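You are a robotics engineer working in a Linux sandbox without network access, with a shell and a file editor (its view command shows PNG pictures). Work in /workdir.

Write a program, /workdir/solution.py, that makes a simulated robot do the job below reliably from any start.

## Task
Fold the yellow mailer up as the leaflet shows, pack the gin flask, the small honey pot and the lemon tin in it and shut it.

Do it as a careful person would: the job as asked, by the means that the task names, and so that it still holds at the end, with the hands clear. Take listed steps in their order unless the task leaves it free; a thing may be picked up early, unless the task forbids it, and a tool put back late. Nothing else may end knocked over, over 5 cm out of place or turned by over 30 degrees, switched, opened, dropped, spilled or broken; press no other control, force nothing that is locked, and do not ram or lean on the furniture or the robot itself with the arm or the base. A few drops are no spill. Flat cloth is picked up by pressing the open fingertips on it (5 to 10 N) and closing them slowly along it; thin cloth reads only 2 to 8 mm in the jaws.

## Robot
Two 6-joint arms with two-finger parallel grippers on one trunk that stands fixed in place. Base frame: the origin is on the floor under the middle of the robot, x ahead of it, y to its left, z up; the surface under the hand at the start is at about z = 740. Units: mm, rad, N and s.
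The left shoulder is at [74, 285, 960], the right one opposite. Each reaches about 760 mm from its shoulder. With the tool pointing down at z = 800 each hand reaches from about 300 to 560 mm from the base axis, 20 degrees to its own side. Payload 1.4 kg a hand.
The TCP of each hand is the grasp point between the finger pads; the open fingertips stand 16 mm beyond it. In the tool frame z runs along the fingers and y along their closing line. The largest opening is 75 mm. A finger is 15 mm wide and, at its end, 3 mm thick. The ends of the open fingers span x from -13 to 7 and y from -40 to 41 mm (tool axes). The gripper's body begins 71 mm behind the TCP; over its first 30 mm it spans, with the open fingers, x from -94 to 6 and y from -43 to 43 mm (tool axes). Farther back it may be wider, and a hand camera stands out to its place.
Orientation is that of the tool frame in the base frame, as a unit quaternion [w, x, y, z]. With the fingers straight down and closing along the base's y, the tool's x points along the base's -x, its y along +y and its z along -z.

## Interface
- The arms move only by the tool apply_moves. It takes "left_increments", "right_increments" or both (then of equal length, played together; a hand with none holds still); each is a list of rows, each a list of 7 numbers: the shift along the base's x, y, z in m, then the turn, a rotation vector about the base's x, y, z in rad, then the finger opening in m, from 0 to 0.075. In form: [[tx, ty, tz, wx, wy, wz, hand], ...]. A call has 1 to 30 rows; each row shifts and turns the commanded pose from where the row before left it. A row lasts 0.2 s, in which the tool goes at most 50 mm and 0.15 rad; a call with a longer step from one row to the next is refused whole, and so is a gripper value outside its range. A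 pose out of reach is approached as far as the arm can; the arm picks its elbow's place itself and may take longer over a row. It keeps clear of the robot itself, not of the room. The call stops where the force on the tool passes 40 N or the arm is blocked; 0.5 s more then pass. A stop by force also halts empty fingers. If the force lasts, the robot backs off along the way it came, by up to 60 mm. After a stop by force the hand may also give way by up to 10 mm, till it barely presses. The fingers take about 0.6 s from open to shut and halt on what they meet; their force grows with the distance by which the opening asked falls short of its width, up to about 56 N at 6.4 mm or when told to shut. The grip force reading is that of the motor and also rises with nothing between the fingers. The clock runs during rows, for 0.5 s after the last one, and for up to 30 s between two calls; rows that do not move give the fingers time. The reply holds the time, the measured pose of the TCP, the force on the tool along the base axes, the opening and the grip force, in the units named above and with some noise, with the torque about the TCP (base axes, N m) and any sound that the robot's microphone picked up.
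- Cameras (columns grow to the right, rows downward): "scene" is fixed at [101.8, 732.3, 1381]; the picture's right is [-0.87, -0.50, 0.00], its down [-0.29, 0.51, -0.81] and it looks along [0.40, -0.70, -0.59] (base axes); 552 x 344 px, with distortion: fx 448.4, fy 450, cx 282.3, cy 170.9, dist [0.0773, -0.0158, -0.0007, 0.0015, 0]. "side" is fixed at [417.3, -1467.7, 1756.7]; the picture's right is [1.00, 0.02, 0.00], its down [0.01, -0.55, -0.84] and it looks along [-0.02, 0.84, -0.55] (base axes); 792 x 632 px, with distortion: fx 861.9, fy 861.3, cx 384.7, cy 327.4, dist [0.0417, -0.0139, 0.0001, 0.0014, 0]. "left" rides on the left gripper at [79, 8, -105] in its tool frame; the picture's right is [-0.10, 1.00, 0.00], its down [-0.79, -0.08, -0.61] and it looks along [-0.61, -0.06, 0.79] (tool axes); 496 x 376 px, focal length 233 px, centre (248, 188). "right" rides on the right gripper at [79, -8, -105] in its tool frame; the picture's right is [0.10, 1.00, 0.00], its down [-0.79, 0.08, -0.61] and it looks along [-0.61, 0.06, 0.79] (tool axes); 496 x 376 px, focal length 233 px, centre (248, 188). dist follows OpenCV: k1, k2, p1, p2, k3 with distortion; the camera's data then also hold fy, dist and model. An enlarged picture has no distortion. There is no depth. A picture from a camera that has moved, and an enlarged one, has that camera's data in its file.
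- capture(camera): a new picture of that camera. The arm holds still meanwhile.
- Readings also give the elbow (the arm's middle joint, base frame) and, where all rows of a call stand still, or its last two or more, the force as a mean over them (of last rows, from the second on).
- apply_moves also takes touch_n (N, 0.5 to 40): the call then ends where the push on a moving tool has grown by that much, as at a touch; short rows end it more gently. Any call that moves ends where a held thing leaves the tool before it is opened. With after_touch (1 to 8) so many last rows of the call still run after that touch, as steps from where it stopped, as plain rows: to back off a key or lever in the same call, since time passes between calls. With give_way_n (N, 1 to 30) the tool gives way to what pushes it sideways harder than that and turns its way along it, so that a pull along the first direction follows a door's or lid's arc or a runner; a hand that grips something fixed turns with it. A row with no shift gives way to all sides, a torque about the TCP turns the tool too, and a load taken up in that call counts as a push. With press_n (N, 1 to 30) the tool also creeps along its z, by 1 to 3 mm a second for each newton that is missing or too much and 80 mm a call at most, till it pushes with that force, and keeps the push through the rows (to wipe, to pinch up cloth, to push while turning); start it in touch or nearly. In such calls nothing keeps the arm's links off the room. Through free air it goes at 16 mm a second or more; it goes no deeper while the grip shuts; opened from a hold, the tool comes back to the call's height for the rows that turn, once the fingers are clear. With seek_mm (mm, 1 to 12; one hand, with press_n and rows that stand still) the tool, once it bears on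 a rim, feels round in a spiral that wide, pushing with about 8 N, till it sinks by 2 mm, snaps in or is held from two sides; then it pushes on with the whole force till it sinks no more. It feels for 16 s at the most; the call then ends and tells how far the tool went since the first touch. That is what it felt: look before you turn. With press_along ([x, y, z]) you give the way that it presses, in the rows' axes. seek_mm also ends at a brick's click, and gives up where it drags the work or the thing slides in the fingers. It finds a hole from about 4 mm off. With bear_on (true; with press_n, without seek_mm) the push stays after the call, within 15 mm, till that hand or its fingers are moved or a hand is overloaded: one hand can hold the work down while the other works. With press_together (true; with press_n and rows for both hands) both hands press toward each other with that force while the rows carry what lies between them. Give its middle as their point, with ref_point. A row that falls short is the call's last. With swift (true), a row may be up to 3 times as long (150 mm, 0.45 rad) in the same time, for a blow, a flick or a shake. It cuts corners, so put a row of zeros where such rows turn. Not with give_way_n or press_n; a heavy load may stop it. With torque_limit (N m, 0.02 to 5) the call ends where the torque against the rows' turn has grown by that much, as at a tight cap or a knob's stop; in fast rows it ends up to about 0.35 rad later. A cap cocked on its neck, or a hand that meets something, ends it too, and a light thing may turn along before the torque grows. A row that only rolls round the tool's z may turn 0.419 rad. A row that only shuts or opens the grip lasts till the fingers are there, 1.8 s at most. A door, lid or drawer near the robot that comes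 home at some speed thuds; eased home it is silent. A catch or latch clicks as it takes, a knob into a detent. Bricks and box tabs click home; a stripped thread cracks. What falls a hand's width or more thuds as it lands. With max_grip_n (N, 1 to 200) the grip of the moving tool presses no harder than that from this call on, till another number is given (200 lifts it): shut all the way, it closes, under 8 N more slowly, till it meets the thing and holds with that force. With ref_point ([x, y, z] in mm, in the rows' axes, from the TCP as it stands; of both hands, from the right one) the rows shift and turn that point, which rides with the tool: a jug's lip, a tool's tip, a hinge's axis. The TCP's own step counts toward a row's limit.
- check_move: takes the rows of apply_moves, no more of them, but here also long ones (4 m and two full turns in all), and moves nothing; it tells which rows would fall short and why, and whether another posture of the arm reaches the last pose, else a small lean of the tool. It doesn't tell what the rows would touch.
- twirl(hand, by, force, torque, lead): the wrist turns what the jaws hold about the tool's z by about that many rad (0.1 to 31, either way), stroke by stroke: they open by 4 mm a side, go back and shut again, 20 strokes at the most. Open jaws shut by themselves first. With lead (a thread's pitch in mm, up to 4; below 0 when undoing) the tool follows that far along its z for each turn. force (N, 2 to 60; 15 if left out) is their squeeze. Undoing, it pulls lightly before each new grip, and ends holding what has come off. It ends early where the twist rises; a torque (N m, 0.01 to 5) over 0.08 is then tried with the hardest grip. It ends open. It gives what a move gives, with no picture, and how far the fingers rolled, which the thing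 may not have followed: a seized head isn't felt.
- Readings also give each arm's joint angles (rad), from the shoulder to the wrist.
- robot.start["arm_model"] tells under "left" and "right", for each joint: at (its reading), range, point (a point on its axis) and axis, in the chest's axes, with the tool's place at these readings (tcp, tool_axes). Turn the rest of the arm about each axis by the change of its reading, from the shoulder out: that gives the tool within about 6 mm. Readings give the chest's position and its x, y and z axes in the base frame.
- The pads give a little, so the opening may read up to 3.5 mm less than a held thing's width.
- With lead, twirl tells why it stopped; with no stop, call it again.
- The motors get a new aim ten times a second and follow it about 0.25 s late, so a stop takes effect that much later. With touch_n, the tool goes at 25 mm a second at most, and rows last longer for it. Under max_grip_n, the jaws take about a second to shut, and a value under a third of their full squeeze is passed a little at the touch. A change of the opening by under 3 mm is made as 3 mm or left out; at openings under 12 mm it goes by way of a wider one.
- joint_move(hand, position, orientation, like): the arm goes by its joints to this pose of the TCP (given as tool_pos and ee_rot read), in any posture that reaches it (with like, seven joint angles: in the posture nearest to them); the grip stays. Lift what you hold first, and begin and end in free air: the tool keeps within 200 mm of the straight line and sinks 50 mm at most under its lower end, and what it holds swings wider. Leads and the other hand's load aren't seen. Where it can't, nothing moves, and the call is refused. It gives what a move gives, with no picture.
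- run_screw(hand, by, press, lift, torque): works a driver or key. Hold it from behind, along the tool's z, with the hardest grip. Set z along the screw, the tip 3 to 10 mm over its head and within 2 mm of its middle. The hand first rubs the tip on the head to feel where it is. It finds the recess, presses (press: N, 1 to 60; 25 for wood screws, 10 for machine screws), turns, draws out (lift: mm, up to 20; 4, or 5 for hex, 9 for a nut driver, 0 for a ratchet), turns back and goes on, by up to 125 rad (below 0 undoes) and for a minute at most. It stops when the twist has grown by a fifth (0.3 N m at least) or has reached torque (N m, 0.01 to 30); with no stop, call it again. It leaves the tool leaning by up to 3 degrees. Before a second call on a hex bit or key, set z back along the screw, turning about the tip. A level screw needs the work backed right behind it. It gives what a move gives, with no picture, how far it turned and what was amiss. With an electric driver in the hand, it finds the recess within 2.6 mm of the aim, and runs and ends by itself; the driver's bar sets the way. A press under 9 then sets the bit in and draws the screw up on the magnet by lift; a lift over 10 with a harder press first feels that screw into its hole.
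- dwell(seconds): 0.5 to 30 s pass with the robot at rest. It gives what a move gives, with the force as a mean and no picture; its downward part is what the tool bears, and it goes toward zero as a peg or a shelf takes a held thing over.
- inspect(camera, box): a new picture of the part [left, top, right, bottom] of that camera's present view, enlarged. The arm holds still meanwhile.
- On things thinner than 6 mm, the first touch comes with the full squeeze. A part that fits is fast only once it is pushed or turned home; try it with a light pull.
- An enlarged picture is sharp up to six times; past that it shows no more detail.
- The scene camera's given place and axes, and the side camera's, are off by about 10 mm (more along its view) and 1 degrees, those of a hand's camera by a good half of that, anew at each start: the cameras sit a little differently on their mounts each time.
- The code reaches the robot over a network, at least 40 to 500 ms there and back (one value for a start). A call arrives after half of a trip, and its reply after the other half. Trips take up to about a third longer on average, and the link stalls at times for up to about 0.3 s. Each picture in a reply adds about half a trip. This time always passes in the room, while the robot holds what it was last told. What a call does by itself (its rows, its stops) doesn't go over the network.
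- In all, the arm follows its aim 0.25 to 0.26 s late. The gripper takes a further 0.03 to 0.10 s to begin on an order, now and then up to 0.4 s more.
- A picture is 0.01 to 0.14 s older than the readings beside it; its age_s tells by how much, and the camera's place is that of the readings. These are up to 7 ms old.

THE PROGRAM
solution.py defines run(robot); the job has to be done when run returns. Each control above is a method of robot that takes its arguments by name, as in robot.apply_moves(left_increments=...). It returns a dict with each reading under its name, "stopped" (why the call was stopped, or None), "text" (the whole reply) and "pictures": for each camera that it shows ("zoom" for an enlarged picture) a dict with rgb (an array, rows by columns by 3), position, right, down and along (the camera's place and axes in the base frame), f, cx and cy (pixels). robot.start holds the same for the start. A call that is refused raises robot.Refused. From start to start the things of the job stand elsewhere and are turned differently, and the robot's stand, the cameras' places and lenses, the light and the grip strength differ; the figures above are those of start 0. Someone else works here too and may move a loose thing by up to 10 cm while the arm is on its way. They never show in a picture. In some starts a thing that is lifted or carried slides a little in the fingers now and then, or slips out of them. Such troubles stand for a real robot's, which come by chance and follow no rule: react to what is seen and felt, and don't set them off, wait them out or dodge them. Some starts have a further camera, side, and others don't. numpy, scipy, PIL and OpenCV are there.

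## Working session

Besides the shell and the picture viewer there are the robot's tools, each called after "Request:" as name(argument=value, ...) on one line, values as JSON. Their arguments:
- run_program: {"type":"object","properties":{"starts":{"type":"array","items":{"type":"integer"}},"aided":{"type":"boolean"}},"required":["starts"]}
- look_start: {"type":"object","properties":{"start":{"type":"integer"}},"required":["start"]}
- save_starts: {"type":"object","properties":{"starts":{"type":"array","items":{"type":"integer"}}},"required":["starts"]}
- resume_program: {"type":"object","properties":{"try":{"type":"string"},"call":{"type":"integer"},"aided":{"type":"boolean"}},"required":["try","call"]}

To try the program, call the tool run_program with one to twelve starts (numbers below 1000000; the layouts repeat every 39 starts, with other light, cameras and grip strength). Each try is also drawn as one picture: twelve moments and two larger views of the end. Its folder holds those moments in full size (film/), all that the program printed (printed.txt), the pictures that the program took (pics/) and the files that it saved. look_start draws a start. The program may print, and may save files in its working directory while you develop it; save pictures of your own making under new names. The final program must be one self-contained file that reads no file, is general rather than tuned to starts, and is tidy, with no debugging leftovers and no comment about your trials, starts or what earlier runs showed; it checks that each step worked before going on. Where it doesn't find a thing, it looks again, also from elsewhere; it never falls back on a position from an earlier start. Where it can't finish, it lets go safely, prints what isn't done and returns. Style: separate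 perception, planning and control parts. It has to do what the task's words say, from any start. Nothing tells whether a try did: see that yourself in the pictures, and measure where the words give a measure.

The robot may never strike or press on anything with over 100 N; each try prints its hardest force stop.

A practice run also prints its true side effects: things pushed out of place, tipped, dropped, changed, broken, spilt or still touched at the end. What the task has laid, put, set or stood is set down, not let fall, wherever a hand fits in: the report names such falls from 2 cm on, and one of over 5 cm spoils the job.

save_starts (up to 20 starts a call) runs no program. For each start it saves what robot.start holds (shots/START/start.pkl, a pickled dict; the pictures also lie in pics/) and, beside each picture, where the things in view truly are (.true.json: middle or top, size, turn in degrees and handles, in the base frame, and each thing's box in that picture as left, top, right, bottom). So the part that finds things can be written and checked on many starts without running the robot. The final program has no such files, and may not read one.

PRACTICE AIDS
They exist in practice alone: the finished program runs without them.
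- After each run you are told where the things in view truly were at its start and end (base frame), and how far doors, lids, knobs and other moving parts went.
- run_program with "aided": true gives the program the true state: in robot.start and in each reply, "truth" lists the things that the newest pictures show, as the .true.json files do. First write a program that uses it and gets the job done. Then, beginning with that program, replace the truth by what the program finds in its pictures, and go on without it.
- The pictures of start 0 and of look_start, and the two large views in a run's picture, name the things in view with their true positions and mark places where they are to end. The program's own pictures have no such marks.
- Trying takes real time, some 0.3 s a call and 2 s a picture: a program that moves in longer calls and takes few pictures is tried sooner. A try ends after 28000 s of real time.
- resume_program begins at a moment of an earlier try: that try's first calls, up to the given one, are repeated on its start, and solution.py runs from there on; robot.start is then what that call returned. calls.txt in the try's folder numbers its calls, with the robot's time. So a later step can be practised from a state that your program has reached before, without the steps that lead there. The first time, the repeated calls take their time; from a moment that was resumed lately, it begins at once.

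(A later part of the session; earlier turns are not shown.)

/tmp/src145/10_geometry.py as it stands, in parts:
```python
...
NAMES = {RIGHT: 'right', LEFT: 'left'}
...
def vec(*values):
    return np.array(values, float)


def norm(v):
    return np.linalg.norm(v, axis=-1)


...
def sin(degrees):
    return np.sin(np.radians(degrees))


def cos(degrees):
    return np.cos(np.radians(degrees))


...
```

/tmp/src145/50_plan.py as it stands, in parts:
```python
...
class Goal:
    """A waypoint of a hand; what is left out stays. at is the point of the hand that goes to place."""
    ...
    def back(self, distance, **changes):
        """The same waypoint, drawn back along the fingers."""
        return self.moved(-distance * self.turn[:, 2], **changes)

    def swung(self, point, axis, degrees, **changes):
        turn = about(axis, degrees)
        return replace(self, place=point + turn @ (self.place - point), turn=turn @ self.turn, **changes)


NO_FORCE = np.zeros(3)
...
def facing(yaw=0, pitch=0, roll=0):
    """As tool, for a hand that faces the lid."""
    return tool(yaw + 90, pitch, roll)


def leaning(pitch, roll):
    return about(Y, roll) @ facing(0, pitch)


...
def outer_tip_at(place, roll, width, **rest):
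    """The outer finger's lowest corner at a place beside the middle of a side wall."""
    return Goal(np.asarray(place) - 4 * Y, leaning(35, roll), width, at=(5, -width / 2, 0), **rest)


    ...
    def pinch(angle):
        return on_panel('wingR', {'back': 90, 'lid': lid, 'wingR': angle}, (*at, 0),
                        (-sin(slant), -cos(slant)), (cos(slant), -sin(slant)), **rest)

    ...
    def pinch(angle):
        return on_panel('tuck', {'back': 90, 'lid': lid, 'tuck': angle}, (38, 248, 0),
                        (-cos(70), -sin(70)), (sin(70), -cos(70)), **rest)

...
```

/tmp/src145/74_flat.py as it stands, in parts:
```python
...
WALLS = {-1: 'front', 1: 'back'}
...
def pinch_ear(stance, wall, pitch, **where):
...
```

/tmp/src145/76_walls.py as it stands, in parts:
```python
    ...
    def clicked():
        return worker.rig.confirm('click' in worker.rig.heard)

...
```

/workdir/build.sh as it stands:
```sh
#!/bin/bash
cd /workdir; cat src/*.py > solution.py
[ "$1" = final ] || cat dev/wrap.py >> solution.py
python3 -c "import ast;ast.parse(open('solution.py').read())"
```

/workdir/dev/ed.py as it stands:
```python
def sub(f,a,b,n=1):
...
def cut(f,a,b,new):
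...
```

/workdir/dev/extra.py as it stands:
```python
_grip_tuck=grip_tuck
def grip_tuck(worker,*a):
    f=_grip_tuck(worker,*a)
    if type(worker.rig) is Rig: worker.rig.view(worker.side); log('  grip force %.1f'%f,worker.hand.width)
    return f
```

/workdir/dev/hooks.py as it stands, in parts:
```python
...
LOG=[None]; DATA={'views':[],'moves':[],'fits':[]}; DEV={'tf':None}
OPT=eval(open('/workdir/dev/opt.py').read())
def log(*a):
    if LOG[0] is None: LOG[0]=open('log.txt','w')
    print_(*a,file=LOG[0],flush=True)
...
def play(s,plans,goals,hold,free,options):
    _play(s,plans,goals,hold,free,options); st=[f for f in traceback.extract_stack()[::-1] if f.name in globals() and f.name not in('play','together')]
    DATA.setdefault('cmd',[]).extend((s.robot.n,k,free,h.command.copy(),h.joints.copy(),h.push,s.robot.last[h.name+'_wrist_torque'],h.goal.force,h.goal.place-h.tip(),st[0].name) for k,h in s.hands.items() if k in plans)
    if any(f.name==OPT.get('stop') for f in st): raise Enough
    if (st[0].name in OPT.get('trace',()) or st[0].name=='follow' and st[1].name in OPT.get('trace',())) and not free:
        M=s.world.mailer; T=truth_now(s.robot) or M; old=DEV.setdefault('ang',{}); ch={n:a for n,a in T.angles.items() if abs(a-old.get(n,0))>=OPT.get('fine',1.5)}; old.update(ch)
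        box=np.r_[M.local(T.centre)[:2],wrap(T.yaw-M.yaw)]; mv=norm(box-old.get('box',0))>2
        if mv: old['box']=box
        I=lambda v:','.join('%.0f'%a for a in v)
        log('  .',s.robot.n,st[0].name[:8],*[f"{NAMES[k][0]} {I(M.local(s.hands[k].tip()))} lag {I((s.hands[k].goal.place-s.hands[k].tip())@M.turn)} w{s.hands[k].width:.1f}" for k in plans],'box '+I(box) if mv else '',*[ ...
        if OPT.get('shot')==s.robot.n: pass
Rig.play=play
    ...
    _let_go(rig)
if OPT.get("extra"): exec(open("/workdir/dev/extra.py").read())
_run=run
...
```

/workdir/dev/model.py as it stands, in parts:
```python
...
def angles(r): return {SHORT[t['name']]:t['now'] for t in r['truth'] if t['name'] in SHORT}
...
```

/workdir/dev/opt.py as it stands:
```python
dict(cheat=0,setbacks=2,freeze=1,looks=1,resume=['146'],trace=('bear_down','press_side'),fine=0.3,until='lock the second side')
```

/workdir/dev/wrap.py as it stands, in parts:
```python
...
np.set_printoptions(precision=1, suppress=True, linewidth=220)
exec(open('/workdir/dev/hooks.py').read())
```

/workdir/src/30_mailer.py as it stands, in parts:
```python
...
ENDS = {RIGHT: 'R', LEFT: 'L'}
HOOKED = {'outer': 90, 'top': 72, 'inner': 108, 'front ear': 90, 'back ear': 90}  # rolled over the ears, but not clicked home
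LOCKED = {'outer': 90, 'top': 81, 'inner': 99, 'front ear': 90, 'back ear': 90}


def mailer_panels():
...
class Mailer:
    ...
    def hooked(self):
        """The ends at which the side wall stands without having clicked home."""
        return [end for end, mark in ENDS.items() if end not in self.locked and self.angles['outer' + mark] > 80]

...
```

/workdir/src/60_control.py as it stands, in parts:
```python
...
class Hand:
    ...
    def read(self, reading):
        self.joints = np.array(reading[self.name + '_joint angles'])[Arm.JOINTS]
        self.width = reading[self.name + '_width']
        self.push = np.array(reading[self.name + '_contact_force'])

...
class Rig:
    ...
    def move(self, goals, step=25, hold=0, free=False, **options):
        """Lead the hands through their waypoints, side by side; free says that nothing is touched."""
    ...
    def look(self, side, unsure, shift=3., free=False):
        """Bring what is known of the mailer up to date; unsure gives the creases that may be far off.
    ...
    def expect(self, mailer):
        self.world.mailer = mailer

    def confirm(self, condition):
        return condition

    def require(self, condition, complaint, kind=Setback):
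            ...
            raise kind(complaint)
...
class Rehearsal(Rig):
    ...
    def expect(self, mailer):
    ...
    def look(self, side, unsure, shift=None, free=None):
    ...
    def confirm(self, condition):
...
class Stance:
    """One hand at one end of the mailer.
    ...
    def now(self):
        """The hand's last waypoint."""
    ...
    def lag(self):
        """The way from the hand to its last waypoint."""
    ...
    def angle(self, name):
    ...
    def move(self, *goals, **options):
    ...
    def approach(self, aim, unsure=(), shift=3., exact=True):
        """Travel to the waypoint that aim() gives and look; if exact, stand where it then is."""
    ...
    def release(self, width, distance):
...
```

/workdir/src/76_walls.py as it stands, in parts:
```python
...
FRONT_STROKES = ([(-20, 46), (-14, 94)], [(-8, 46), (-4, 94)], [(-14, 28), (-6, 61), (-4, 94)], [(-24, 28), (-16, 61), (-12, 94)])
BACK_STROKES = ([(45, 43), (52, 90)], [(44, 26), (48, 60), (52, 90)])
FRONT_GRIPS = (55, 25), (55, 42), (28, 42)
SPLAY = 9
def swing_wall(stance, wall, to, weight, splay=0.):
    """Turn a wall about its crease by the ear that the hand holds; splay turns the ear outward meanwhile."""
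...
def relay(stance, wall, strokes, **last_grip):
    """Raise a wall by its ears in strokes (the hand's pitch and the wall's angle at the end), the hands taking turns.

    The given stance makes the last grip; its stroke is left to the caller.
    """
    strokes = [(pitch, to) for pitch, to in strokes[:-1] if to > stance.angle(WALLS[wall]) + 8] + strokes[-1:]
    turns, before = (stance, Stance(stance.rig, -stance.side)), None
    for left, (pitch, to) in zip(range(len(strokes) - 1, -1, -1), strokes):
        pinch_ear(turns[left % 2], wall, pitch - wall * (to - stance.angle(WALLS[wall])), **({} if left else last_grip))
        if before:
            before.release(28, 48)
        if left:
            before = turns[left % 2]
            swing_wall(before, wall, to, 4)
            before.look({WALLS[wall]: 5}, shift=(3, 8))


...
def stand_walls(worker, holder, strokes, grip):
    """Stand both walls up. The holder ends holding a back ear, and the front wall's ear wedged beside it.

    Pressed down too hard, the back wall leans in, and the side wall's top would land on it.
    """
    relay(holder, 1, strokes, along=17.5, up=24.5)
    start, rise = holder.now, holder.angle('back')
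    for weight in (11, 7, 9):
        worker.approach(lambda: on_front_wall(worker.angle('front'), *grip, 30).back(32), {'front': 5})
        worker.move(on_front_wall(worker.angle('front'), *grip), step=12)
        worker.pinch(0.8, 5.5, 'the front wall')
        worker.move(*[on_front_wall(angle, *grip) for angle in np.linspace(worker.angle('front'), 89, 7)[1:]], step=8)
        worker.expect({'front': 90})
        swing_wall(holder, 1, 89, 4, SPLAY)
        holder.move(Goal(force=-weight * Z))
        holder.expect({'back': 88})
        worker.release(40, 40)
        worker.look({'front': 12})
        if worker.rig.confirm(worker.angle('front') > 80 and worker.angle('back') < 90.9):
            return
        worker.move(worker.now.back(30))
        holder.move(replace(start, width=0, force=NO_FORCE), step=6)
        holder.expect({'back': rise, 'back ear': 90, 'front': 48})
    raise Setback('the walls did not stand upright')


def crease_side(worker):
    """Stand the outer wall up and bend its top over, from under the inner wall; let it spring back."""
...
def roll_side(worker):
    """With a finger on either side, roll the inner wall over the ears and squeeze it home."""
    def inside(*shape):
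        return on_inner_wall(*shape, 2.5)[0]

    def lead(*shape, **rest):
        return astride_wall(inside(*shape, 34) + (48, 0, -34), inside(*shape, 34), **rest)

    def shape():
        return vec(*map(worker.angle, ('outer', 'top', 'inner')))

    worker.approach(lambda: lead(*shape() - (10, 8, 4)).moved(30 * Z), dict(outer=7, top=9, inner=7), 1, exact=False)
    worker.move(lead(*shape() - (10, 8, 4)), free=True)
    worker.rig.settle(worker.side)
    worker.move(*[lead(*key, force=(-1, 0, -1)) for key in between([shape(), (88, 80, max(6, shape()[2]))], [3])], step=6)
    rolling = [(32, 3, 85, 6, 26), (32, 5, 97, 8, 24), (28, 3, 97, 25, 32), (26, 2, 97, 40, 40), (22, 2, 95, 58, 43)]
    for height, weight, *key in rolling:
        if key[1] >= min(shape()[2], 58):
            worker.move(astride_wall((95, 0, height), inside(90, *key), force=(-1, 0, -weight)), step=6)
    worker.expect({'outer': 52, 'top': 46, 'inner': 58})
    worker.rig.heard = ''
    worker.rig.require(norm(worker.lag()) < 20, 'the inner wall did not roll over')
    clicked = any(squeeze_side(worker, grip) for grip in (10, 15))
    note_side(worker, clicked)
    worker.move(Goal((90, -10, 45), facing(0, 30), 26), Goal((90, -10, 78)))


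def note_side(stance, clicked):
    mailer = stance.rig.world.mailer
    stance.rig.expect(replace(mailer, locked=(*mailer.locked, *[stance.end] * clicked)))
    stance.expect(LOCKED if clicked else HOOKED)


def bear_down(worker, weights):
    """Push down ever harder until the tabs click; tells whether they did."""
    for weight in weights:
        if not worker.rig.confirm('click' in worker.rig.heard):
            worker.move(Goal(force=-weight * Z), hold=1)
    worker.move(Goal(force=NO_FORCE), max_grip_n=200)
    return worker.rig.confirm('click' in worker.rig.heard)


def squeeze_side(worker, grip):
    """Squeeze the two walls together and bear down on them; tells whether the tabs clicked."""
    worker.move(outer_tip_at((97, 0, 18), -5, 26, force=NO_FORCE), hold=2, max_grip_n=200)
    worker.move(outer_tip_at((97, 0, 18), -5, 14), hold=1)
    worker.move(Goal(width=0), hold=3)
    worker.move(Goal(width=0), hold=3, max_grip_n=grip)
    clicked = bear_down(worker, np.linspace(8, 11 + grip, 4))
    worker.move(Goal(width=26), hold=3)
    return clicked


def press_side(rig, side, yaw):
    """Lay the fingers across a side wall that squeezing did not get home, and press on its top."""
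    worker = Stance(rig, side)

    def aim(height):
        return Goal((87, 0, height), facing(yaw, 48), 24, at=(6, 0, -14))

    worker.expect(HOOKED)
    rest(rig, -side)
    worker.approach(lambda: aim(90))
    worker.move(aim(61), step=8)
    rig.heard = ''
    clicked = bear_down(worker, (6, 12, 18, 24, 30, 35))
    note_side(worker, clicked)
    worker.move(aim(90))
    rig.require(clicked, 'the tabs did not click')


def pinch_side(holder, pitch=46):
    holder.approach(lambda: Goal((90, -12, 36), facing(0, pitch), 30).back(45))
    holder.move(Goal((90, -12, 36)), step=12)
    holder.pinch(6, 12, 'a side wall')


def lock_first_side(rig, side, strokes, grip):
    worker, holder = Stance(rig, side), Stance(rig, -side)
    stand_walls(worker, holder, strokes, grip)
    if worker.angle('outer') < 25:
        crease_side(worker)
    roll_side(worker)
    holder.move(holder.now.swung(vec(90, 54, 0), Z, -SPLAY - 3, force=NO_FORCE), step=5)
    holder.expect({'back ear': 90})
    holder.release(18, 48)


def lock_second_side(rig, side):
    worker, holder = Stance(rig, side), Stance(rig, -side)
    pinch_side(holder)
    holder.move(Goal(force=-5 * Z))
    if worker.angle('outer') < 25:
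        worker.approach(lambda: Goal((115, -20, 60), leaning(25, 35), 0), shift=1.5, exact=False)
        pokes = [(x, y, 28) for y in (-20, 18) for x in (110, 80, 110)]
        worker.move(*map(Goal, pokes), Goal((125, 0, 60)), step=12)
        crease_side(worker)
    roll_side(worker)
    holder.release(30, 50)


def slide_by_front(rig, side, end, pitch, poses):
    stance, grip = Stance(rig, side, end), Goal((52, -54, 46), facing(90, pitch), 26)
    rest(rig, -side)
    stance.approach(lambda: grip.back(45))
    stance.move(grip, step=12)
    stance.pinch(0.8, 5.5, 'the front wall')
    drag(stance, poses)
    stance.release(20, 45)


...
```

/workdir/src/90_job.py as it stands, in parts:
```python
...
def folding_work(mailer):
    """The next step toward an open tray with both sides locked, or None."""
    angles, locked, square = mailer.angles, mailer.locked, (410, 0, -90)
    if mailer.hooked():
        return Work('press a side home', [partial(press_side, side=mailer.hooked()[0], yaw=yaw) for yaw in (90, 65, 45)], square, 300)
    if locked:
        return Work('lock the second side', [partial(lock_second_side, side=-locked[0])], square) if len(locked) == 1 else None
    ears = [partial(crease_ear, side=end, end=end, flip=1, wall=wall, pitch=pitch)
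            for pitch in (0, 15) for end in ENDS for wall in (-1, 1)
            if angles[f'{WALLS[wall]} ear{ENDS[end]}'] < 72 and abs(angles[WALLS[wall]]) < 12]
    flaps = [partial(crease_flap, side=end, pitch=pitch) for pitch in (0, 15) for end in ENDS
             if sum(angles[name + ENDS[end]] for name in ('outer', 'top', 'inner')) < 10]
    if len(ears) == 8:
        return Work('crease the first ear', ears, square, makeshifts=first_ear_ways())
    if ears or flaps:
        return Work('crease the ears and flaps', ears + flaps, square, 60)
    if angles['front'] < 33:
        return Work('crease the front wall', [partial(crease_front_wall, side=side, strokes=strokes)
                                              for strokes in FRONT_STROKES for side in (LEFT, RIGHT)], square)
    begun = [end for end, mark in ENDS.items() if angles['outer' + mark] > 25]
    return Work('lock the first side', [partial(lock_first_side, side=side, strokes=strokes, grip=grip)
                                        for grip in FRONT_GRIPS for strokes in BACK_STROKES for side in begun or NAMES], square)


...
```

```bash
cd /workdir && python3 - <<'E'
exec(open('/workdir/dev/ed.py').read())
h=open('dev/hooks.py').read()
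h=h.replace("        if OPT.get('shot')==s.robot.n: pass","""        for m in 'RL' if OPT.get('tab') else '':
            r=np.radians(np.cumsum([T.angles[k+m] for k in('outer','top','inner')]))
            if r[2]>4.4 and {'R':1,'L':-1}[m] not in M.locked: log('      tab x%.2f z%.2f'%(93.3+np.dot([58,6.9,58.8],np.cos(r)),np.dot([58,6.9,58.8],np.sin(r))),'grip',*[s.robot.last.get(NAMES[k]+'_gripper_force') for k in plans])""")
open('dev/hooks.py','w').write(h)
cut('76_walls','def squeeze_side','def press_side','''def squeeze_side(worker, grip):
    """Squeeze the two walls together and bear down on them; tells whether the tabs clicked."""
    worker.move(outer_tip_at((97, 0, 18), -5, 26, force=NO_FORCE), hold=2, max_grip_n=200)
    worker.move(outer_tip_at((97, 0, 18), -5, 14), hold=1)
    worker.move(Goal(width=0), hold=3)
    worker.move(Goal(width=0), hold=3, max_grip_n=grip)
    for grip, weight in ((10, 8), (10, 12), (7.5, 12), (6, 12), (5, 11), (4, 11), (3, 11), (2, 11), (1, 11)):
        if not worker.rig.confirm('click' in worker.rig.heard):
            worker.move(Goal(force=-weight * Z), hold=3, max_grip_n=grip)
    worker.move(Goal(width=26, force=NO_FORCE), hold=3, max_grip_n=200)
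    return worker.rig.confirm('click' in worker.rig.heard)


''')
open('dev/opt.py','w').write("dict(cheat=0,setbacks=1,freeze=1,looks=1,resume=['146'],trace=('squeeze_side',),fine=0.3,tab=1,until='lock the second side')")
E
./build.sh; tail -3 dev/ed.py
```

```text
    f='/workdir/src/'+f.removesuffix('.py')+'.py'; s=open(f).read(); assert s.count(a)==n,(f,a,s.count(a)); open(f,'w').write(s.replace(a,b))
def cut(f,a,b,new):
    f='/workdir/src/'+f.removesuffix('.py')+'.py'; s=open(f).read(); i=s.index(a); j=s.index(b,i) if b else len(s); open(f,'w').write(s[:i]+new+s[j:])
```

Request:
resume_program(try="146_start168", call=214, aided=true)

```text
start 168: the program ran to its end; ended at 655 s after 74 calls; force stops 0; side effects: none; picture: runs/148_start168/film.png
truly, at the start (base frame, mm): yellow mailer middle [394.0, 69.0, 741.0], turned -101.0 degrees; gin flask middle [431.0, 491.0, 751.0], turned -18.0 degrees; yellow mailer inside top [398.0, 69.0, 743.0], turned -101.0 degrees; small honey pot middle [466.0, -341.0, 756.0], turned 50.0 degrees; lemon tin middle [426.0, -219.0, 749.0], turned -16.0 degrees; yellow mailer left front ear middle [335.0, 196.0, 741.0], turned to -0.0 degrees (shut 90.0, open 0.0); yellow mailer right inner wall middle [360.0, -114.0, 741.0], turned to 0.0 degrees (shut 90.0, open 0.0); yellow mailer right wall top middle [366.0, -83.0, 741.0], turned to 0.0 degrees (shut 90.0, open 0.0); yellow mailer left outer wall middle [417.0, 190.0, 741.0], turned to -0.0 degrees (shut 90.0, open 0.0); yellow mailer left wall top middle [423.0, 222.0, 741.0], turned to 0.0 degrees (shut 90.0, open 0.0); yellow mailer right outer wall middle [372.0, -51.0, 741.0], turned to -0.0 degrees (shut 90.0, open 0.0);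 yellow mailer right front ear middle [293.0, -27.0, 741.0], turned to -0.0 degrees (shut 90.0, open 0.0); yellow mailer front wall middle [313.0, 85.0, 741.0], turned to -0.0 degrees (shut 90.0, open 0.0); yellow mailer left inner wall middle [429.0, 253.0, 741.0], turned to 0.0 degrees (shut 90.0, open 0.0); yellow mailer left back ear middle [495.0, 166.0, 741.0], turned to 0.0 degrees (shut 90.0, open 0.0); yellow mailer right back ear middle [453.0, -57.0, 741.0], turned to 0.0 degrees (shut 90.0, open 0.0)
truly, at the end (base frame, mm): yellow mailer middle [414.0, -10.0, 741.0], turned -88.0 degrees; gin flask middle [431.0, 491.0, 751.0], turned -18.0 degrees; yellow mailer inside top [418.0, -10.0, 743.0], turned -88.0 degrees; small honey pot middle [466.0, -341.0, 756.0], turned 50.0 degrees; lemon tin middle [368.0, -383.0, 749.0], turned -16.0 degrees; yellow mailer left lid wing middle [471.0, 95.0, 852.0], turned to 0.1 degrees (shut 90.0, open 0.0); yellow mailer right lid wing middle [480.0, -111.0, 852.0], turned to 0.1 degrees (shut 90.0, open 0.0); yellow mailer right wall top middle [418.0, -101.0, 800.0], turned to 80.2 degrees (shut 90.0, open 0.0); yellow mailer tuck flap middle [481.0, -8.0, 929.0], turned to -0.0 degrees (shut 90.0, open 0.0); yellow mailer right front ear middle [387.0, -102.0, 769.0], turned to 89.5 degrees (shut 90.0, open 0.0); yellow mailer left front ear middle [380.0, 76.0, 769.0], turned to 95.3 degrees (shut 90.0, open 0.0); yellow mailer left inner wall middle [406.0, 174.0, 754.0], turned to 2.7 degrees (shut 90.0, open 0.0); yellow mailer right outer wall middle [418.0, -104.0, 771.0], turned to 89.6 degrees (shut 90.0, open 0.0); yellow mailer right inner wall middle [418.0, -97.0, 772.0], turned to 99.0 degrees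 (shut 90.0, open 0.0); yellow mailer left back ear middle [443.0, 81.0, 771.0], turned to 88.8 degrees (shut 90.0, open 0.0); yellow mailer left wall top middle [408.0, 144.0, 743.0], turned to 16.8 degrees (shut 90.0, open 0.0)
truly, parts that move: yellow mailer left front ear turns from 90 (shut) to 0 (open) degrees: -0 at the start, -0 to 172 on the way, 95.3 at the end; yellow mailer right inner wall turns from 90 (shut) to 0 (open) degrees: 0 at the start, 0 to 112.1 on the way, 99 at the end; yellow mailer right wall top turns from 90 (shut) to 0 (open) degrees: 0 at the start, 0 to 97.1 on the way, 80.2 at the end; yellow mailer left outer wall turns from 90 (shut) to 0 (open) degrees: -0 at the start, -0 to 4.2 on the way, 0.5 at the end; yellow mailer left wall top turns from 90 (shut) to 0 (open) degrees: 0 at the start, 0 to 42.9 on the way, 16.8 at the end; yellow mailer right outer wall turns from 90 (shut) to 0 (open) degrees: -0 at the start, -0 to 90.4 on the way, 89.6 at the end; yellow mailer right front ear turns from 90 (shut) to 0 (open) degrees: -0 at the start, -0 to 172 on the way, 89.5 at the end; yellow mailer front wall turns from 90 (shut) to 0 (open) degrees: -0 at the start, -0 to 92.5 on the way, 89.3 at the end
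```

```bash
cd /workdir && grep -E "squeeze_|heard|tab x|look" runs/148_start168/log.txt | sed 's/ l -.*w[0-9.]* //' | uniq | cut -c1-150 | head -50
```

```text
  217 v0 look pinch_ear r q0.97/129 d[-0.5  2.3  0.2] tip[-0.2 -0.   0.1] err[-0.2  1.6  0.4] 
  224 v1 look relay r q0.93/86 d[ 1.7 -3.2  0.4] tip[0. 0. 0.] err[ 0.6 -1.6  0.8] 
  227 v2 look pinch_ear l q0.96/91 d[ 0.   0.8 -1.1] tip[-0.  -0.1  0. ] err[ 0.6 -0.8 -0.1] 
  235 v3 look stand_wall r q0.94/110 d[ 0.6 -1.1  0.4] tip[-0.5  0.3 -0.4] err[ 1.2 -1.   0.4] 
  245 v4 look stand_wall r q0.88/104 d[-1.8 -2.6  1.4] tip[0. 0. 0.] err[ 0.3 -1.6  0.8] 
  248 v5 look crease_sid r q0.87/131 d[-0.   1.   0.2] tip[-0.8 -1.7 -2.1] err[ 0.2 -0.5  1.1] 
  262 v6 look roll_side r q0.83/101 d[-0.2 -0.3 -0.1] tip[ 0.7  0.9 -0.3] err[0.  0.1 1. ] 
  . 271 squeeze_ r 83,2,27 lag 1,-2,-7 w25.0  front=88.8 back=85.8 feR=90.3 beR=91.5 oR=90.4 tR=96.8 iR=62.0 feL=89.8 beL=80.9 oL=0.8 tL=16.8 iL=2.7
  . 272 squeeze_ r 87,5,27 lag 2,-4,-7 w14.2  feR=91.8 oR=90.1 tR=71.1 iR=101.7
      tab x79.40 z1.87 grip 3.1
  . 273 squeeze_ r 88,5,28 lag 2,-5,-8 w8.8  feR=89.9 beR=90.0 oR=90.4 tR=67.9 iR=112.1 beL=80.6
      tab x86.89 z1.75 grip 58.9
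  . 274 squeeze_ r 88,5,28 lag 2,-5,-7 w9.4  feL=89.4
      tab x86.89 z1.73 grip 15.1
  . 275 squeeze_ r 88,3,26 lag 2,-3,-6 w9.4  tR=68.4 iR=111.5
      tab x86.77 z1.69 grip 12.8
  . 276 squeeze_ r 88,3,26 lag 2,-3,-6 w9.4  tR=69.2 iR=110.8
      tab x86.84 z1.61 grip 13.0
  . 277 squeeze_ r 88,3,24 lag 2,-2,-4 w9.7  tR=78.7 iR=101.6
      tab x86.84 z0.51 grip 8.0
278 heard: click, click
  . 278 squeeze_ r 88,3,24 lag 2,-2,-4 w9.7  tR=79.5 iR=100.9
      tab x86.92 z0.41 grip 7.3
  . 279 squeeze_ r 95,-6,16 lag -5,6,4 w25.7  feR=89.5 beR=89.5 oR=89.6 tR=80.2 iR=99.0
      tab x85.68 z0.43 grip 0.1
```

```bash
cd /workdir && cat src/42_track.py; sed -n '/^def take_stock/,$p' src/70_survey.py; sed -n '/^def pinch_ear/,/^def drag/p' src/74_flat.py
```

```text
# ======================================================================================
# Perception: following the mailer as it is folded
# ======================================================================================

def doubts(mailer, shift=3., crease=3.):
    """How far the pose (by one shift, or one along either axis) and the folded creases may be from what is thought."""
    raised, held, (x, y) = mailer.angles['back'] > 20, mailer.held(), np.broadcast_to(shift, 2)
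    creases = {name: crease if abs(angle) > 3 else crease / 3 for name, angle in mailer.angles.items()
               if name not in held and (abs(angle) > 3 or raised and 'lid' in lineage(name))}
    return dict(x=x, y=y, yaw=max(x, y) / 2, **creases)


def explained(mailer, options, views):
    """For each set of crease angles, how much yellow (mm2) it explains, less the rest that it would cover."""
    moved = np.array([any(name in lineage(panel) for name in options[0]) for panel in PANELS])
    shapes = [list(itertools.compress(mailer.bent(option).outlines(), moved)) for option in options]
    still = list(itertools.compress(mailer.outlines(), ~moved))
    total = np.zeros(len(options))
    for view in views:
        evidence = view.evidence * (1 - view.silhouette(still)) * (view.depth(mailer.centre) / view.focal) ** 2
        total += [evidence[view.silhouette(shape) > 0].sum() for shape in shapes]
    return total


def rethink(mailer, views):
    """Refold, crease by crease, whatever the views clearly show to stand otherwise."""
    def best(options):
        changes = np.array([max(abs(angle - mailer.angles[name]) for name, angle in option.items()) for option in options])
        cost = np.minimum(15 * changes, 150) + changes * (10 if options[0].keys() & {'front', 'back'} else 2)
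        return mailer.bent(options[np.argmax(explained(mailer, options, views) - cost)])

    for name in CREASES:
        if name.startswith('outer') and name not in mailer.held():
            chain = [name, 'top' + name[-1], 'inner' + name[-1]]
            shapes = [[mailer.angles[link] for link in chain], (0, 0, 0), (0, 16, 0), (45, 45, 0), (50, 48, 58), (15, 25, 60)]
            mailer = best([dict(zip(chain, shape)) for shape in shapes])
        if name == 'lid' and len(mailer.locked) == 2:
            pairs = [(mailer.angles['lid'], mailer.angles['tuck']), *itertools.product(range(0, 91, 10), range(0, 89, 22))]
            mailer = best([{'lid': lid, 'tuck': tuck} for lid, tuck in pairs])
        if name not in mailer.held():
            most = 110 if 'ear' in name or 'wing' in name else 63 if name in ('front', 'back') else 90
            mailer = best([{name: angle} for angle in (mailer.angles[name], *range(0, most + 1, 9))])
    return mailer.bent(mailer.held())


def refit(mailer, views):
    """Fit the mailer to views of the whole of it, refolding what stands otherwise."""
    fit = Fit(mailer, doubts(mailer, 7, 7), views, wobble=2)
    for _ in range(2):
        refolded = rethink(fit.mailer, views)
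        if refolded.angles == fit.mailer.angles:
            break
        fit = Fit(refolded, doubts(refolded, 4, 5), views, wobble=2)
    return fit


def reconstruct(mailer, views):
    """The mailer's pose and all its creases; gives the fit. If that is poor, walls may have fallen or the mailer slid."""
    fit = refit(mailer, views)
    if fit.quality < 0.85 and not mailer.locked:
        starts = [mailer.bent({'front': min(mailer.angles['front'], SPRUNG), 'back': back}) for back in (0, 25, SPRUNG)]
        fit = max(fit, *(refit(start, views) for start in starts), key=lambda each: each.found * each.quality)
    if fit.quality < 0.6:
        fit = max(fit, refit(search_mailer(mailer, views, (130, 130, 45))[0], views), key=lambda each: each.found * each.quality)
    if not mailer.locked and not fit.mailer.hooked():
        fit.mailer = fit.mailer.bent({wall: SPRUNG for wall in ('front', 'back') if fit.mailer.angles[wall] > SPRUNG + 15})
    return fit
def take_stock(rig):
    """Step back with both hands and see how the mailer and the things stand."""
    world = rig.world
    try:
        step_back(rig, RIGHT)
        step_back(rig, LEFT)
    except Infeasible:
        step_back(rig, LEFT)
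        step_back(rig, RIGHT)
    views = [rig.view(side) for side in NAMES]
    for view in views:
        view.discount(world.solids(mailer=False))
    fit = reconstruct(world.mailer, views)
    world.mailer = fit.mailer
    colours = [Colours(view, world) for view in views]
    for name, thing in list(world.things.items()):
        if any(c.misses(thing) for c in colours) and max(c.match(thing)[0] for c in colours) < 0.4:
            del world.things[name]
    seek_things(rig)
    for name, spot in world.slipped.items():
        if name not in world.things and len(world.mailer.locked) == 2 and all(np.abs(spot) < (95, 60)):
            world.packed[name] = spot
    world.slipped = {}

def pinch_ear(stance, wall, pitch, **where):
    name = WALLS[wall]

    def aim():
        return on_ear(wall, stance.angle(name), stance.angle(name + ' ear'), pitch, **where)

    stance.approach(lambda: aim().back(42))
    stance.move(aim(), step=12)
    stance.pinch(0.8, 5.5, 'an ear')
    stance.expect({name + ' ear': 90})


def drag(stance, poses):
```

```bash
cd /workdir && python3 - <<'E'
exec(open('/workdir/dev/ed.py').read())
sub('76_walls',"BACK_STROKES = ([(45, 43), (52, 90)], [(44, 26), (48, 60), (52, 90)])","BACK_STROKES = ([(44, 26), (48, 60), (52, 90)], [(45, 43), (52, 90)])")
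sub('76_walls',"""        pinch_ear(turns[left % 2], wall, pitch - wall * (to - stance.angle(WALLS[wall])), **({} if left else last_grip))
""","""        swing = to - stance.angle(WALLS[wall])
        pinch_ear(turns[left % 2], wall, pitch - wall * swing, 1 if before else 3, **({} if left else last_grip))
""")
sub('76_walls',"before.look({WALLS[wall]: 5}, shift=(3, 8))","before.look({WALLS[wall]: 1}, shift=(3, 8))")
sub('74_flat',"def pinch_ear(stance, wall, pitch, **where):\n","def pinch_ear(stance, wall, pitch, doubt=3, **where):\n    \"\"\"Take an ear between the fingers; its wall may be so many degrees off.\"\"\"\n")
sub('74_flat',"    stance.approach(lambda: aim().back(42))\n    stance.move(aim(), step=12)\n    stance.pinch(0.8, 5.5, 'an ear')","    stance.approach(lambda: aim().back(42), {name: doubt if abs(stance.angle(name)) > 3 else 1})\n    stance.move(aim(), step=12)\n    stance.pinch(0.8, 5.5, 'an ear')")
sub('76_walls',"start, rise = holder.now, holder.angle('back')\n","start, rise, fallen = holder.now, holder.angle('back'), holder.angle('front')\n")
sub('76_walls',"30).back(32), {'front': 5})","30).back(32), {'front': 5, 'back': 0.5})")
sub('76_walls',"swing_wall(holder, 1, 89, 4, SPLAY)","swing_wall(holder, 1, 89 + 0.11 * max(0, 60 - rise), 4, SPLAY)")
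sub('76_walls',"'back ear': 90, 'front': 48})","'back ear': 90, 'front': fallen})")
sub('76_walls','roll the inner wall over the ears and squeeze it home."""','roll the inner wall over the ears."""')
cut('76_walls',"    worker.expect({'outer': 52, 'top': 46, 'inner': 58})","def pinch_side",'''    worker.expect({'outer': 52, 'top': 46, 'inner': 58})
    worker.rig.require(norm(worker.lag()) < 20, 'the inner wall did not roll over')


def squeeze_side(worker, height):
    """Squeeze the two walls together and drag the inner one down; tells whether its tabs clicked.

    The grip is eased step by step, since a tight one clamps the inner wall to the ears.
    """
    worker.move(outer_tip_at((97, 0, height), -5, 26, force=NO_FORCE), hold=2)
    worker.move(outer_tip_at((97, 0, height), -5, 14), hold=1)
    worker.move(Goal(width=0), hold=3)
    for grip, weight in (10, 0), (10, 11), (7.5, 13), (7.5, 16), (6, 15), (5, 14), (4, 13):
        if not worker.rig.confirm('click' in worker.rig.heard):
            worker.move(Goal(force=-weight * Z), hold=3, max_grip_n=grip)
    worker.move(Goal(force=NO_FORCE), hold=1)
    worker.move(Goal(width=26), hold=3, max_grip_n=200)
    return worker.rig.confirm('click' in worker.rig.heard)


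def close_side(worker, help_along=None):
    """Do what is left to do of one side wall; tells whether it clicked home."""
    if worker.angle('outer') < 25:
        crease_side(worker)
    if worker.end in worker.rig.world.mailer.hooked():
        worker.approach(lambda: outer_tip_at((97, 0, 78), -5, 26))
    else:
        roll_side(worker)
    worker.rig.heard = ''
    clicked = squeeze_side(worker, 19)
    for height in 25, 22:
        if help_along and not clicked:
            help_along()
        clicked = clicked or squeeze_side(worker, height)
    mailer = worker.rig.world.mailer
    worker.rig.expect(replace(mailer, locked=(*mailer.locked, *[worker.end] * clicked)))
    worker.expect(LOCKED if clicked else HOOKED)
    worker.move(Goal((90, -10, 45), facing(0, 30), 26), Goal((90, -10, 78)))
    return clicked


''')
cut('76_walls',"def lock_first_side","def slide_by_front",'''def lock_first_side(rig, side, strokes, grip):
    def straighten():
        """The ear of a back wall that leans out keeps the side wall's top up."""
        holder.move(holder.now.swung(vec(90, 54, 0), X, 3, force=holder.hand.goal.force), step=5)

    worker, holder = Stance(rig, side), Stance(rig, -side)
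    stand_walls(worker, holder, strokes, grip)
    clicked = close_side(worker, straighten)
    holder.move(holder.now.swung(vec(90, 54, 0), Z, -SPLAY - 3, force=NO_FORCE), step=5)
    holder.expect({'back ear': 90})
    holder.release(18, 48)
    rig.require(clicked, 'the tabs did not click')


def lock_second_side(rig, side):
    worker, holder = Stance(rig, side), Stance(rig, -side)
    pinch_side(holder)
    holder.move(Goal(force=-5 * Z))
    if worker.angle('outer') < 25:
        worker.approach(lambda: Goal((115, -20, 60), leaning(25, 35), 0), shift=1.5, exact=False)
        pokes = [(x, y, 28) for y in (-20, 18) for x in (110, 80, 110)]
        worker.move(*map(Goal, pokes), Goal((125, 0, 60)), step=12)
    clicked = close_side(worker)
    holder.release(30, 50)
    rig.require(clicked, 'the tabs did not click')


''')
sub('30_mailer',"HOOKED = {'outer': 90, 'top': 72, 'inner': 108, 'front ear': 90, 'back ear': 90}  # rolled over the ears, but not clicked home\nLOCKED = {'outer': 90, 'top': 81, 'inner': 99, 'front ear': 90, 'back ear': 90}\n",
 "LOCKED = {'outer': 90, 'top': 81, 'inner': 99, 'front ear': 90, 'back ear': 90}\nHOOKED = {**LOCKED, 'top': 72, 'inner': 108, 'front': 83, 'back': 83}  # a side whose tabs have caught without clicking home\n")
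cut('90_job',"    if mailer.hooked():\n","    if locked:","")
E
grep -n "pinch_ear(" src/*.py; sed -n '/^class Goal/,/^def /p' src/50_plan.py | head -50
```

```text
src/74_flat.py:63:def pinch_ear(stance, wall, pitch, doubt=3, **where):
src/74_flat.py:94:    pinch_ear(stance, wall, pitch)
src/76_walls.py:31:        pinch_ear(turns[left % 2], wall, pitch - wall * swing, 1 if before else 3, **({} if left else last_grip))
class Goal:
    """A waypoint of a hand; what is left out stays. at is the point of the hand that goes to place."""
    place: np.ndarray = None
    turn: np.ndarray = None
    width: float = None
    force: np.ndarray = None
    at: np.ndarray = None

    def __post_init__(self):
        for name in ('place', 'force', 'at'):
            if getattr(self, name) is not None:
                setattr(self, name, np.asarray(getattr(self, name), float))

    def after(self, last):
        """This waypoint in full, for the point between the fingertips."""
        turn = last.turn if self.turn is None else self.turn
        place = last.place if self.place is None else self.place - (0 if self.at is None else turn @ self.at)
        return Goal(place, turn, last.width if self.width is None else self.width,
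                    last.force if self.force is None else self.force)

    def moved(self, shift, **changes):
        return replace(self, place=self.place + shift, **changes)

    def back(self, distance, **changes):
        """The same waypoint, drawn back along the fingers."""
        return self.moved(-distance * self.turn[:, 2], **changes)

    def swung(self, point, axis, degrees, **changes):
        turn = about(axis, degrees)
        return replace(self, place=point + turn @ (self.place - point), turn=turn @ self.turn, **changes)


NO_FORCE = np.zeros(3)


def resting(side):
```

```bash
cd /workdir && python3 - <<'E'
exec(open('/workdir/dev/ed.py').read())
sub('76_walls',"X, 3, force=holder.hand.goal.force), step=5)","X, 3), step=5)")
open('dev/extra.py','w').write('''_restore=restore
def restore(rig,f):
    _restore(rig,f)
    if rig.world.mailer.hooked(): Stance(rig,rig.world.mailer.hooked()[0]).expect(HOOKED)
''')
open('dev/opt.py','w').write("dict(cheat=0,setbacks=2,freeze=1,looks=1,resume=['146'],trace=('squeeze_side','stand_walls','swing_wall','straighten'),fine=1,tab=1,extra=1,until='lock the second side')")
E
./build.sh && OMP_NUM_THREADS=1 timeout 250 python3 dev/sim.py q 12 34 2>&1 | tail -5 | cut -c1-250
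```

```text
                            ~~~~~~^^^
  File "/workdir/dev/sim.py", line 11, in layout
    W=pickle.load(open('/workdir/dev/worlds.pkl','rb'))[k]; T=truths(k); m=T['yellow mailer']
      ~~~~~~~~~~~~~~~~~~~~~~~~~~~~~~~~~~~~~~~~~~~~~~~~~^^^
KeyError: 34
```

Request:
resume_program(try="146_start190", call=408, aided=true)

```text
start 190: the program ran to its end; ended at 1111 s after 99 calls; force stops 0; side effects: kit box right inner is still touched; picture: runs/149_start190/film.png
truly, at the start (base frame, mm): yellow mailer middle [385.0, -103.0, 741.0], turned -74.0 degrees; gin flask middle [371.0, 342.0, 751.0], turned -63.0 degrees; yellow mailer inside top [389.0, -101.0, 743.0], turned -74.0 degrees; small honey pot middle [493.0, -355.0, 756.0], turned -174.0 degrees; lemon tin middle [539.0, -272.0, 749.0], turned -101.0 degrees; yellow mailer left inner wall middle [333.0, 76.0, 741.0], turned to 0.0 degrees (shut 90.0, open 0.0); yellow mailer left wall top middle [342.0, 46.0, 741.0], turned to 0.0 degrees (shut 90.0, open 0.0); yellow mailer left outer wall middle [351.0, 15.0, 741.0], turned to -0.0 degrees (shut 90.0, open 0.0); yellow mailer left front ear middle [275.0, -17.0, 741.0], turned to -0.0 degrees (shut 90.0, open 0.0); yellow mailer left back ear middle [432.0, 29.0, 741.0], turned to 0.0 degrees (shut 90.0, open 0.0); yellow mailer right front ear middle [339.0, -235.0, 741.0], turned to -0.0 degrees (shut 90.0, open 0.0); yellow mailer left lid wing middle [515.0, 43.0, 741.0], turned to 0.0 degrees (shut 90.0, open 0.0); yellow mailer front wall middle [306.0, -126.0, 741.0], turned to 0.0 degrees (shut 90.0, open 0.0); yellow mailer back wall middle [465.0, -79.0, 741.0], turned to -0.0 degrees (shut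 90.0, open 0.0); yellow mailer right outer wall middle [420.0, -220.0, 741.0], turned to -0.0 degrees (shut 90.0, open 0.0); yellow mailer right wall top middle [429.0, -251.0, 741.0], turned to 0.0 degrees (shut 90.0, open 0.0)
truly, at the end (base frame, mm): yellow mailer middle [437.0, 71.0, 746.0], turned -90.0 degrees; gin flask middle [371.0, 342.0, 751.0], turned -63.0 degrees; yellow mailer inside top [441.0, 71.0, 748.0], turned -90.0 degrees; small honey pot middle [493.0, -355.0, 756.0], turned -174.0 degrees; lemon tin middle [539.0, -272.0, 749.0], turned -101.0 degrees; yellow mailer right inner wall middle [436.0, -87.0, 777.0], turned to 64.8 degrees (shut 90.0, open 0.0); yellow mailer right back ear middle [491.0, -26.0, 786.0], turned to 73.8 degrees (shut 90.0, open 0.0); yellow mailer right outer wall middle [438.0, -52.0, 746.0], turned to -0.1 degrees (shut 90.0, open 0.0); yellow mailer right lid wing middle [559.0, -32.0, 838.0], turned to 0.1 degrees (shut 90.0, open 0.0); yellow mailer right front ear middle [378.0, -20.0, 778.0], turned to 89.8 degrees (shut 90.0, open 0.0); yellow mailer back wall middle [509.0, 71.0, 773.0], turned to 47.3 degrees (shut 90.0, open 0.0); yellow mailer lid middle [558.0, 71.0, 838.0], turned to 0.9 degrees (shut 90.0, open 0.0); yellow mailer front wall middle [361.0, 70.0, 760.0], turned to 44.8 degrees (shut 90.0, open 0.0); yellow mailer left front ear middle [377.0, 159.0, 778.0], turned to 92.6 degrees (shut 90.0, open 0.0); yellow mailer tuck flap middle [605.0, 71.0, 900.0], turned to 0.3 degrees (shut 90.0, open 0.0); yellow mailer left back ear middle [489.0, 164.0, 787.0], turned to 83.0 degrees (shut 90.0, open 0.0)
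truly, parts that move: yellow mailer left inner wall turns from 90 (shut) to 0 (open) degrees: 0 at the start, 0 to 20.4 on the way, 4.9 at the end; yellow mailer left wall top turns from 90 (shut) to 0 (open) degrees: 0 at the start, 0 to 40.1 on the way, 15 at the end; yellow mailer left outer wall turns from 90 (shut) to 0 (open) degrees: -0 at the start, -0 to 2.6 on the way, 0 at the end; yellow mailer left front ear turns from 90 (shut) to 0 (open) degrees: -0 at the start, -0 to 172 on the way, 92.6 at the end; yellow mailer left back ear turns from 90 (shut) to 0 (open) degrees: 0 at the start, 0 to 172 on the way, 83 at the end; yellow mailer right front ear turns from 90 (shut) to 0 (open) degrees: -0 at the start, -0 to 172 on the way, 89.8 at the end; yellow mailer left lid wing turns from 90 (shut) to 0 (open) degrees: 0 at the start, 0 to 1.3 on the way, 0.9 at the end; yellow mailer front wall turns from 90 (shut) to 0 (open) degrees: 0 at the start, 0 to 92.2 on the way, 44.8 at the end
```

```bash
cd /workdir && cat runs/149_start190/log.txt | sed 's/ l -.*w[0-9.]* //' | uniq | cut -c1-170 | head -90
```

```text
RESUME /workdir/runs/146_start190/s408.pkl 0.0020
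408 DO lock_first_side s=1 s=[(44, 26), (48, 60), (52, 90)] g=[55 25] 0.1s
  411 v0 look pinch_ear l q0.76/160 d[ 0.8  0.1 -0.3] tip[-0.   0.1 -1.1] err[-0.4 -1.5 -0.4] tL=21/15
  418 v1 look stand_wall r q0.91/159 d[-2.7 -0.   1.1] tip[ 0.8 -0.1 -0.1] err[ 0.7 -2.9 -0. ] tL=21/15
  . 421 stand_wa r 57,-61,40 lag -2,1,1 w30.2 box -1,3,-0 front=81.9 back=82.0 feR=89.8 beR=89.8 oR=89.7 tR=73.3 iR=105.7 feL=95.3 beL=88.9 tL=15.0 iL=4.8 wL=1.0
      tab x85.67 z1.23 grip 0.1
  . 422 stand_wa r 57,-59,41 lag -2,-1,1 w2.6 
      tab x85.67 z1.23 grip 50.7
  . 423 stand_wa r 56,-54,42 lag -1,-1,0 w2.6  front=87.5
      tab x85.67 z1.23 grip 51.2
  . 424 swing_wa front=89.1 feL=92.3 beL=80.8
      tab x85.67 z1.23 grip 50.4
  . 425 stand_wa oL=1.0
      tab x85.67 z1.23 grip 50.5
  . 426 stand_wa r 56,-54,42 lag -1,-1,0 w39.6 
      tab x85.67 z1.23 grip 0.1
  . 427 stand_wa r 73,-57,78 lag -2,1,-0 w39.6 
      tab x85.67 z1.22 grip 0.0
  428 v2 look stand_wall r q0.89/141 d[-1.2 -0.1 -0.4] tip[0. 0. 0.] err[-0.4 -2.  -0.2] tL=21/15
  430 v3 look close_side r q0.77/97 d[0.1 1.3 0.1] tip[ 0.  -0.1 -0.2] err[-0.3 -0.7  0.1] tL=21/15
  . 433 squeeze_ r 86,1,22 lag -3,-1,-1 w25.6 box 0,-0,-1
      tab x85.67 z1.23 grip 0.0
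  . 434 squeeze_ r 92,1,20 lag -2,-1,1 w13.6 
      tab x85.69 z1.28 grip 0.4
  . 435 squeeze_ r 89,1,22 lag 0,-1,-1 w8.7  tR=68.8 iR=111.3 feL=93.5
      tab x86.96 z1.65 grip 51.1
  . 436 squeeze_ r 89,1,22 lag 0,-1,-1 w9.2 
      tab x86.85 z1.64 grip 13.2
  . 437 squeeze_ r 90,-5,17 lag -0,5,4 w9.3 
      tab x86.84 z1.62 grip 13.6
  . 438 squeeze_ r 90,-6,16 lag -1,6,5 w9.7 
      tab x86.83 z1.59 grip 7.0
  . 439 squeeze_ r 91,-8,12 lag -1,8,9 w9.7 
      tab x86.83 z1.57 grip 7.0
  . 440 squeeze_ r 91,-7,12 lag -1,7,9 w9.7 
      tab x86.83 z1.57 grip 6.3
  . 441 squeeze_ r 90,-6,13 lag -1,6,9 w9.7 
      tab x86.83 z1.57 grip 6.6
  . 442 squeeze_ r 91,-7,12 lag -1,7,9 w9.7 box 1,-2,-1
      tab x86.83 z1.57 grip 6.3
  . 443 squeeze_ r 91,-3,16 lag -1,4,6 w9.7  beL=81.8
      tab x86.83 z1.58 grip 6.3
  . 444 squeeze_ r 91,-4,16 lag -1,4,6 w25.7  tR=66.3 iR=105.3
      tab x78.40 z2.63 grip 0.2
  . 446 squeeze_ r 87,-3,24 lag -3,3,3 w25.9  iR=98.1 feL=94.7
      tab x71.15 z4.57 grip 1.0
  . 447 squeeze_ r 91,-1,25 lag -1,1,2 w13.9  tR=65.3 iR=110.0 beL=82.8 oL=2.0
      tab x82.22 z2.32 grip 2.1
  . 448 squeeze_ r 90,-2,26 lag -0,2,1 w8.5  tR=63.3 iR=116.5
      tab x86.91 z2.26 grip 49.9
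  . 449 squeeze_ r 91,-1,26 lag -1,1,1 w8.9 
      tab x86.84 z2.32 grip 12.9
  . 450 squeeze_ r 91,-5,21 lag -1,5,7 w9.5 
      tab x86.85 z2.33 grip 10.8
  . 451 squeeze_ r 91,-6,20 lag -2,6,7 w9.8 box 2,-4,-2
      tab x86.85 z2.33 grip 6.6
  . 452 squeeze_ r 91,-8,17 lag -2,8,11 w9.9 
      tab x86.86 z2.35 grip 6.6
  . 453 squeeze_ r 92,-8,17 lag -2,8,11 w9.8 
      tab x86.86 z2.35 grip 6.1
  . 454 squeeze_ r 92,-8,16 lag -2,8,11 w9.8 
      tab x86.76 z2.36 grip 6.2
  . 455 squeeze_ r 92,-7,17 lag -2,7,10 w9.8  tR=62.3
      tab x86.77 z2.37 grip 6.2
  . 456 squeeze_ r 92,-5,19 lag -2,5,8 w9.8  iR=117.6
      tab x86.78 z2.40 grip 6.6
  . 457 squeeze_ r 93,-5,20 lag -3,5,7 w25.9  tR=59.1 iR=112.1
      tab x78.38 z3.44 grip 1.0
  . 459 squeeze_ r 88,1,24 lag -4,-1,-0 w25.9 box 2,-7,-3 iR=107.5
      tab x73.78 z4.45 grip 0.8
  . 460 squeeze_ r 92,2,24 lag -2,-1,1 w14.4  iR=117.3
      tab x83.28 z2.86 grip 2.0
  . 461 squeeze_ r 91,4,25 lag -1,-4,-1 w8.5 box 2,-4,-2 iR=121.2
      tab x86.89 z2.77 grip 50.7
  . 462 squeeze_ r 92,3,25 lag -2,-3,-1 w9.1 
      tab x86.87 z2.74 grip 13.2
  . 463 squeeze_ r 91,-1,21 lag -2,1,3 w9.5 
      tab x86.75 z2.71 grip 11.2
  . 464 squeeze_ r 92,-2,21 lag -2,2,4 w9.5 
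      tab x86.74 z2.70 grip 11.3
  . 465 squeeze_ r 92,-3,19 lag -2,3,5 w9.5 box 2,-7,-3 iR=120.2
      tab x86.84 z2.68 grip 11.1
  . 466 squeeze_ r 92,-4,18 lag -3,4,6 w9.8 
      tab x86.83 z2.67 grip 7.1
  . 467 squeeze_ r 93,-4,18 lag -3,4,7 w9.8 
      tab x86.83 z2.67 grip 6.7
  . 468 squeeze_ r 93,-3,18 lag -3,3,6 w9.8 
      tab x86.83 z2.67 grip 7.5
  . 469 squeeze_ r 93,0,21 lag -3,-0,3 w9.9 
      tab x86.83 z2.67 grip 7.1
```

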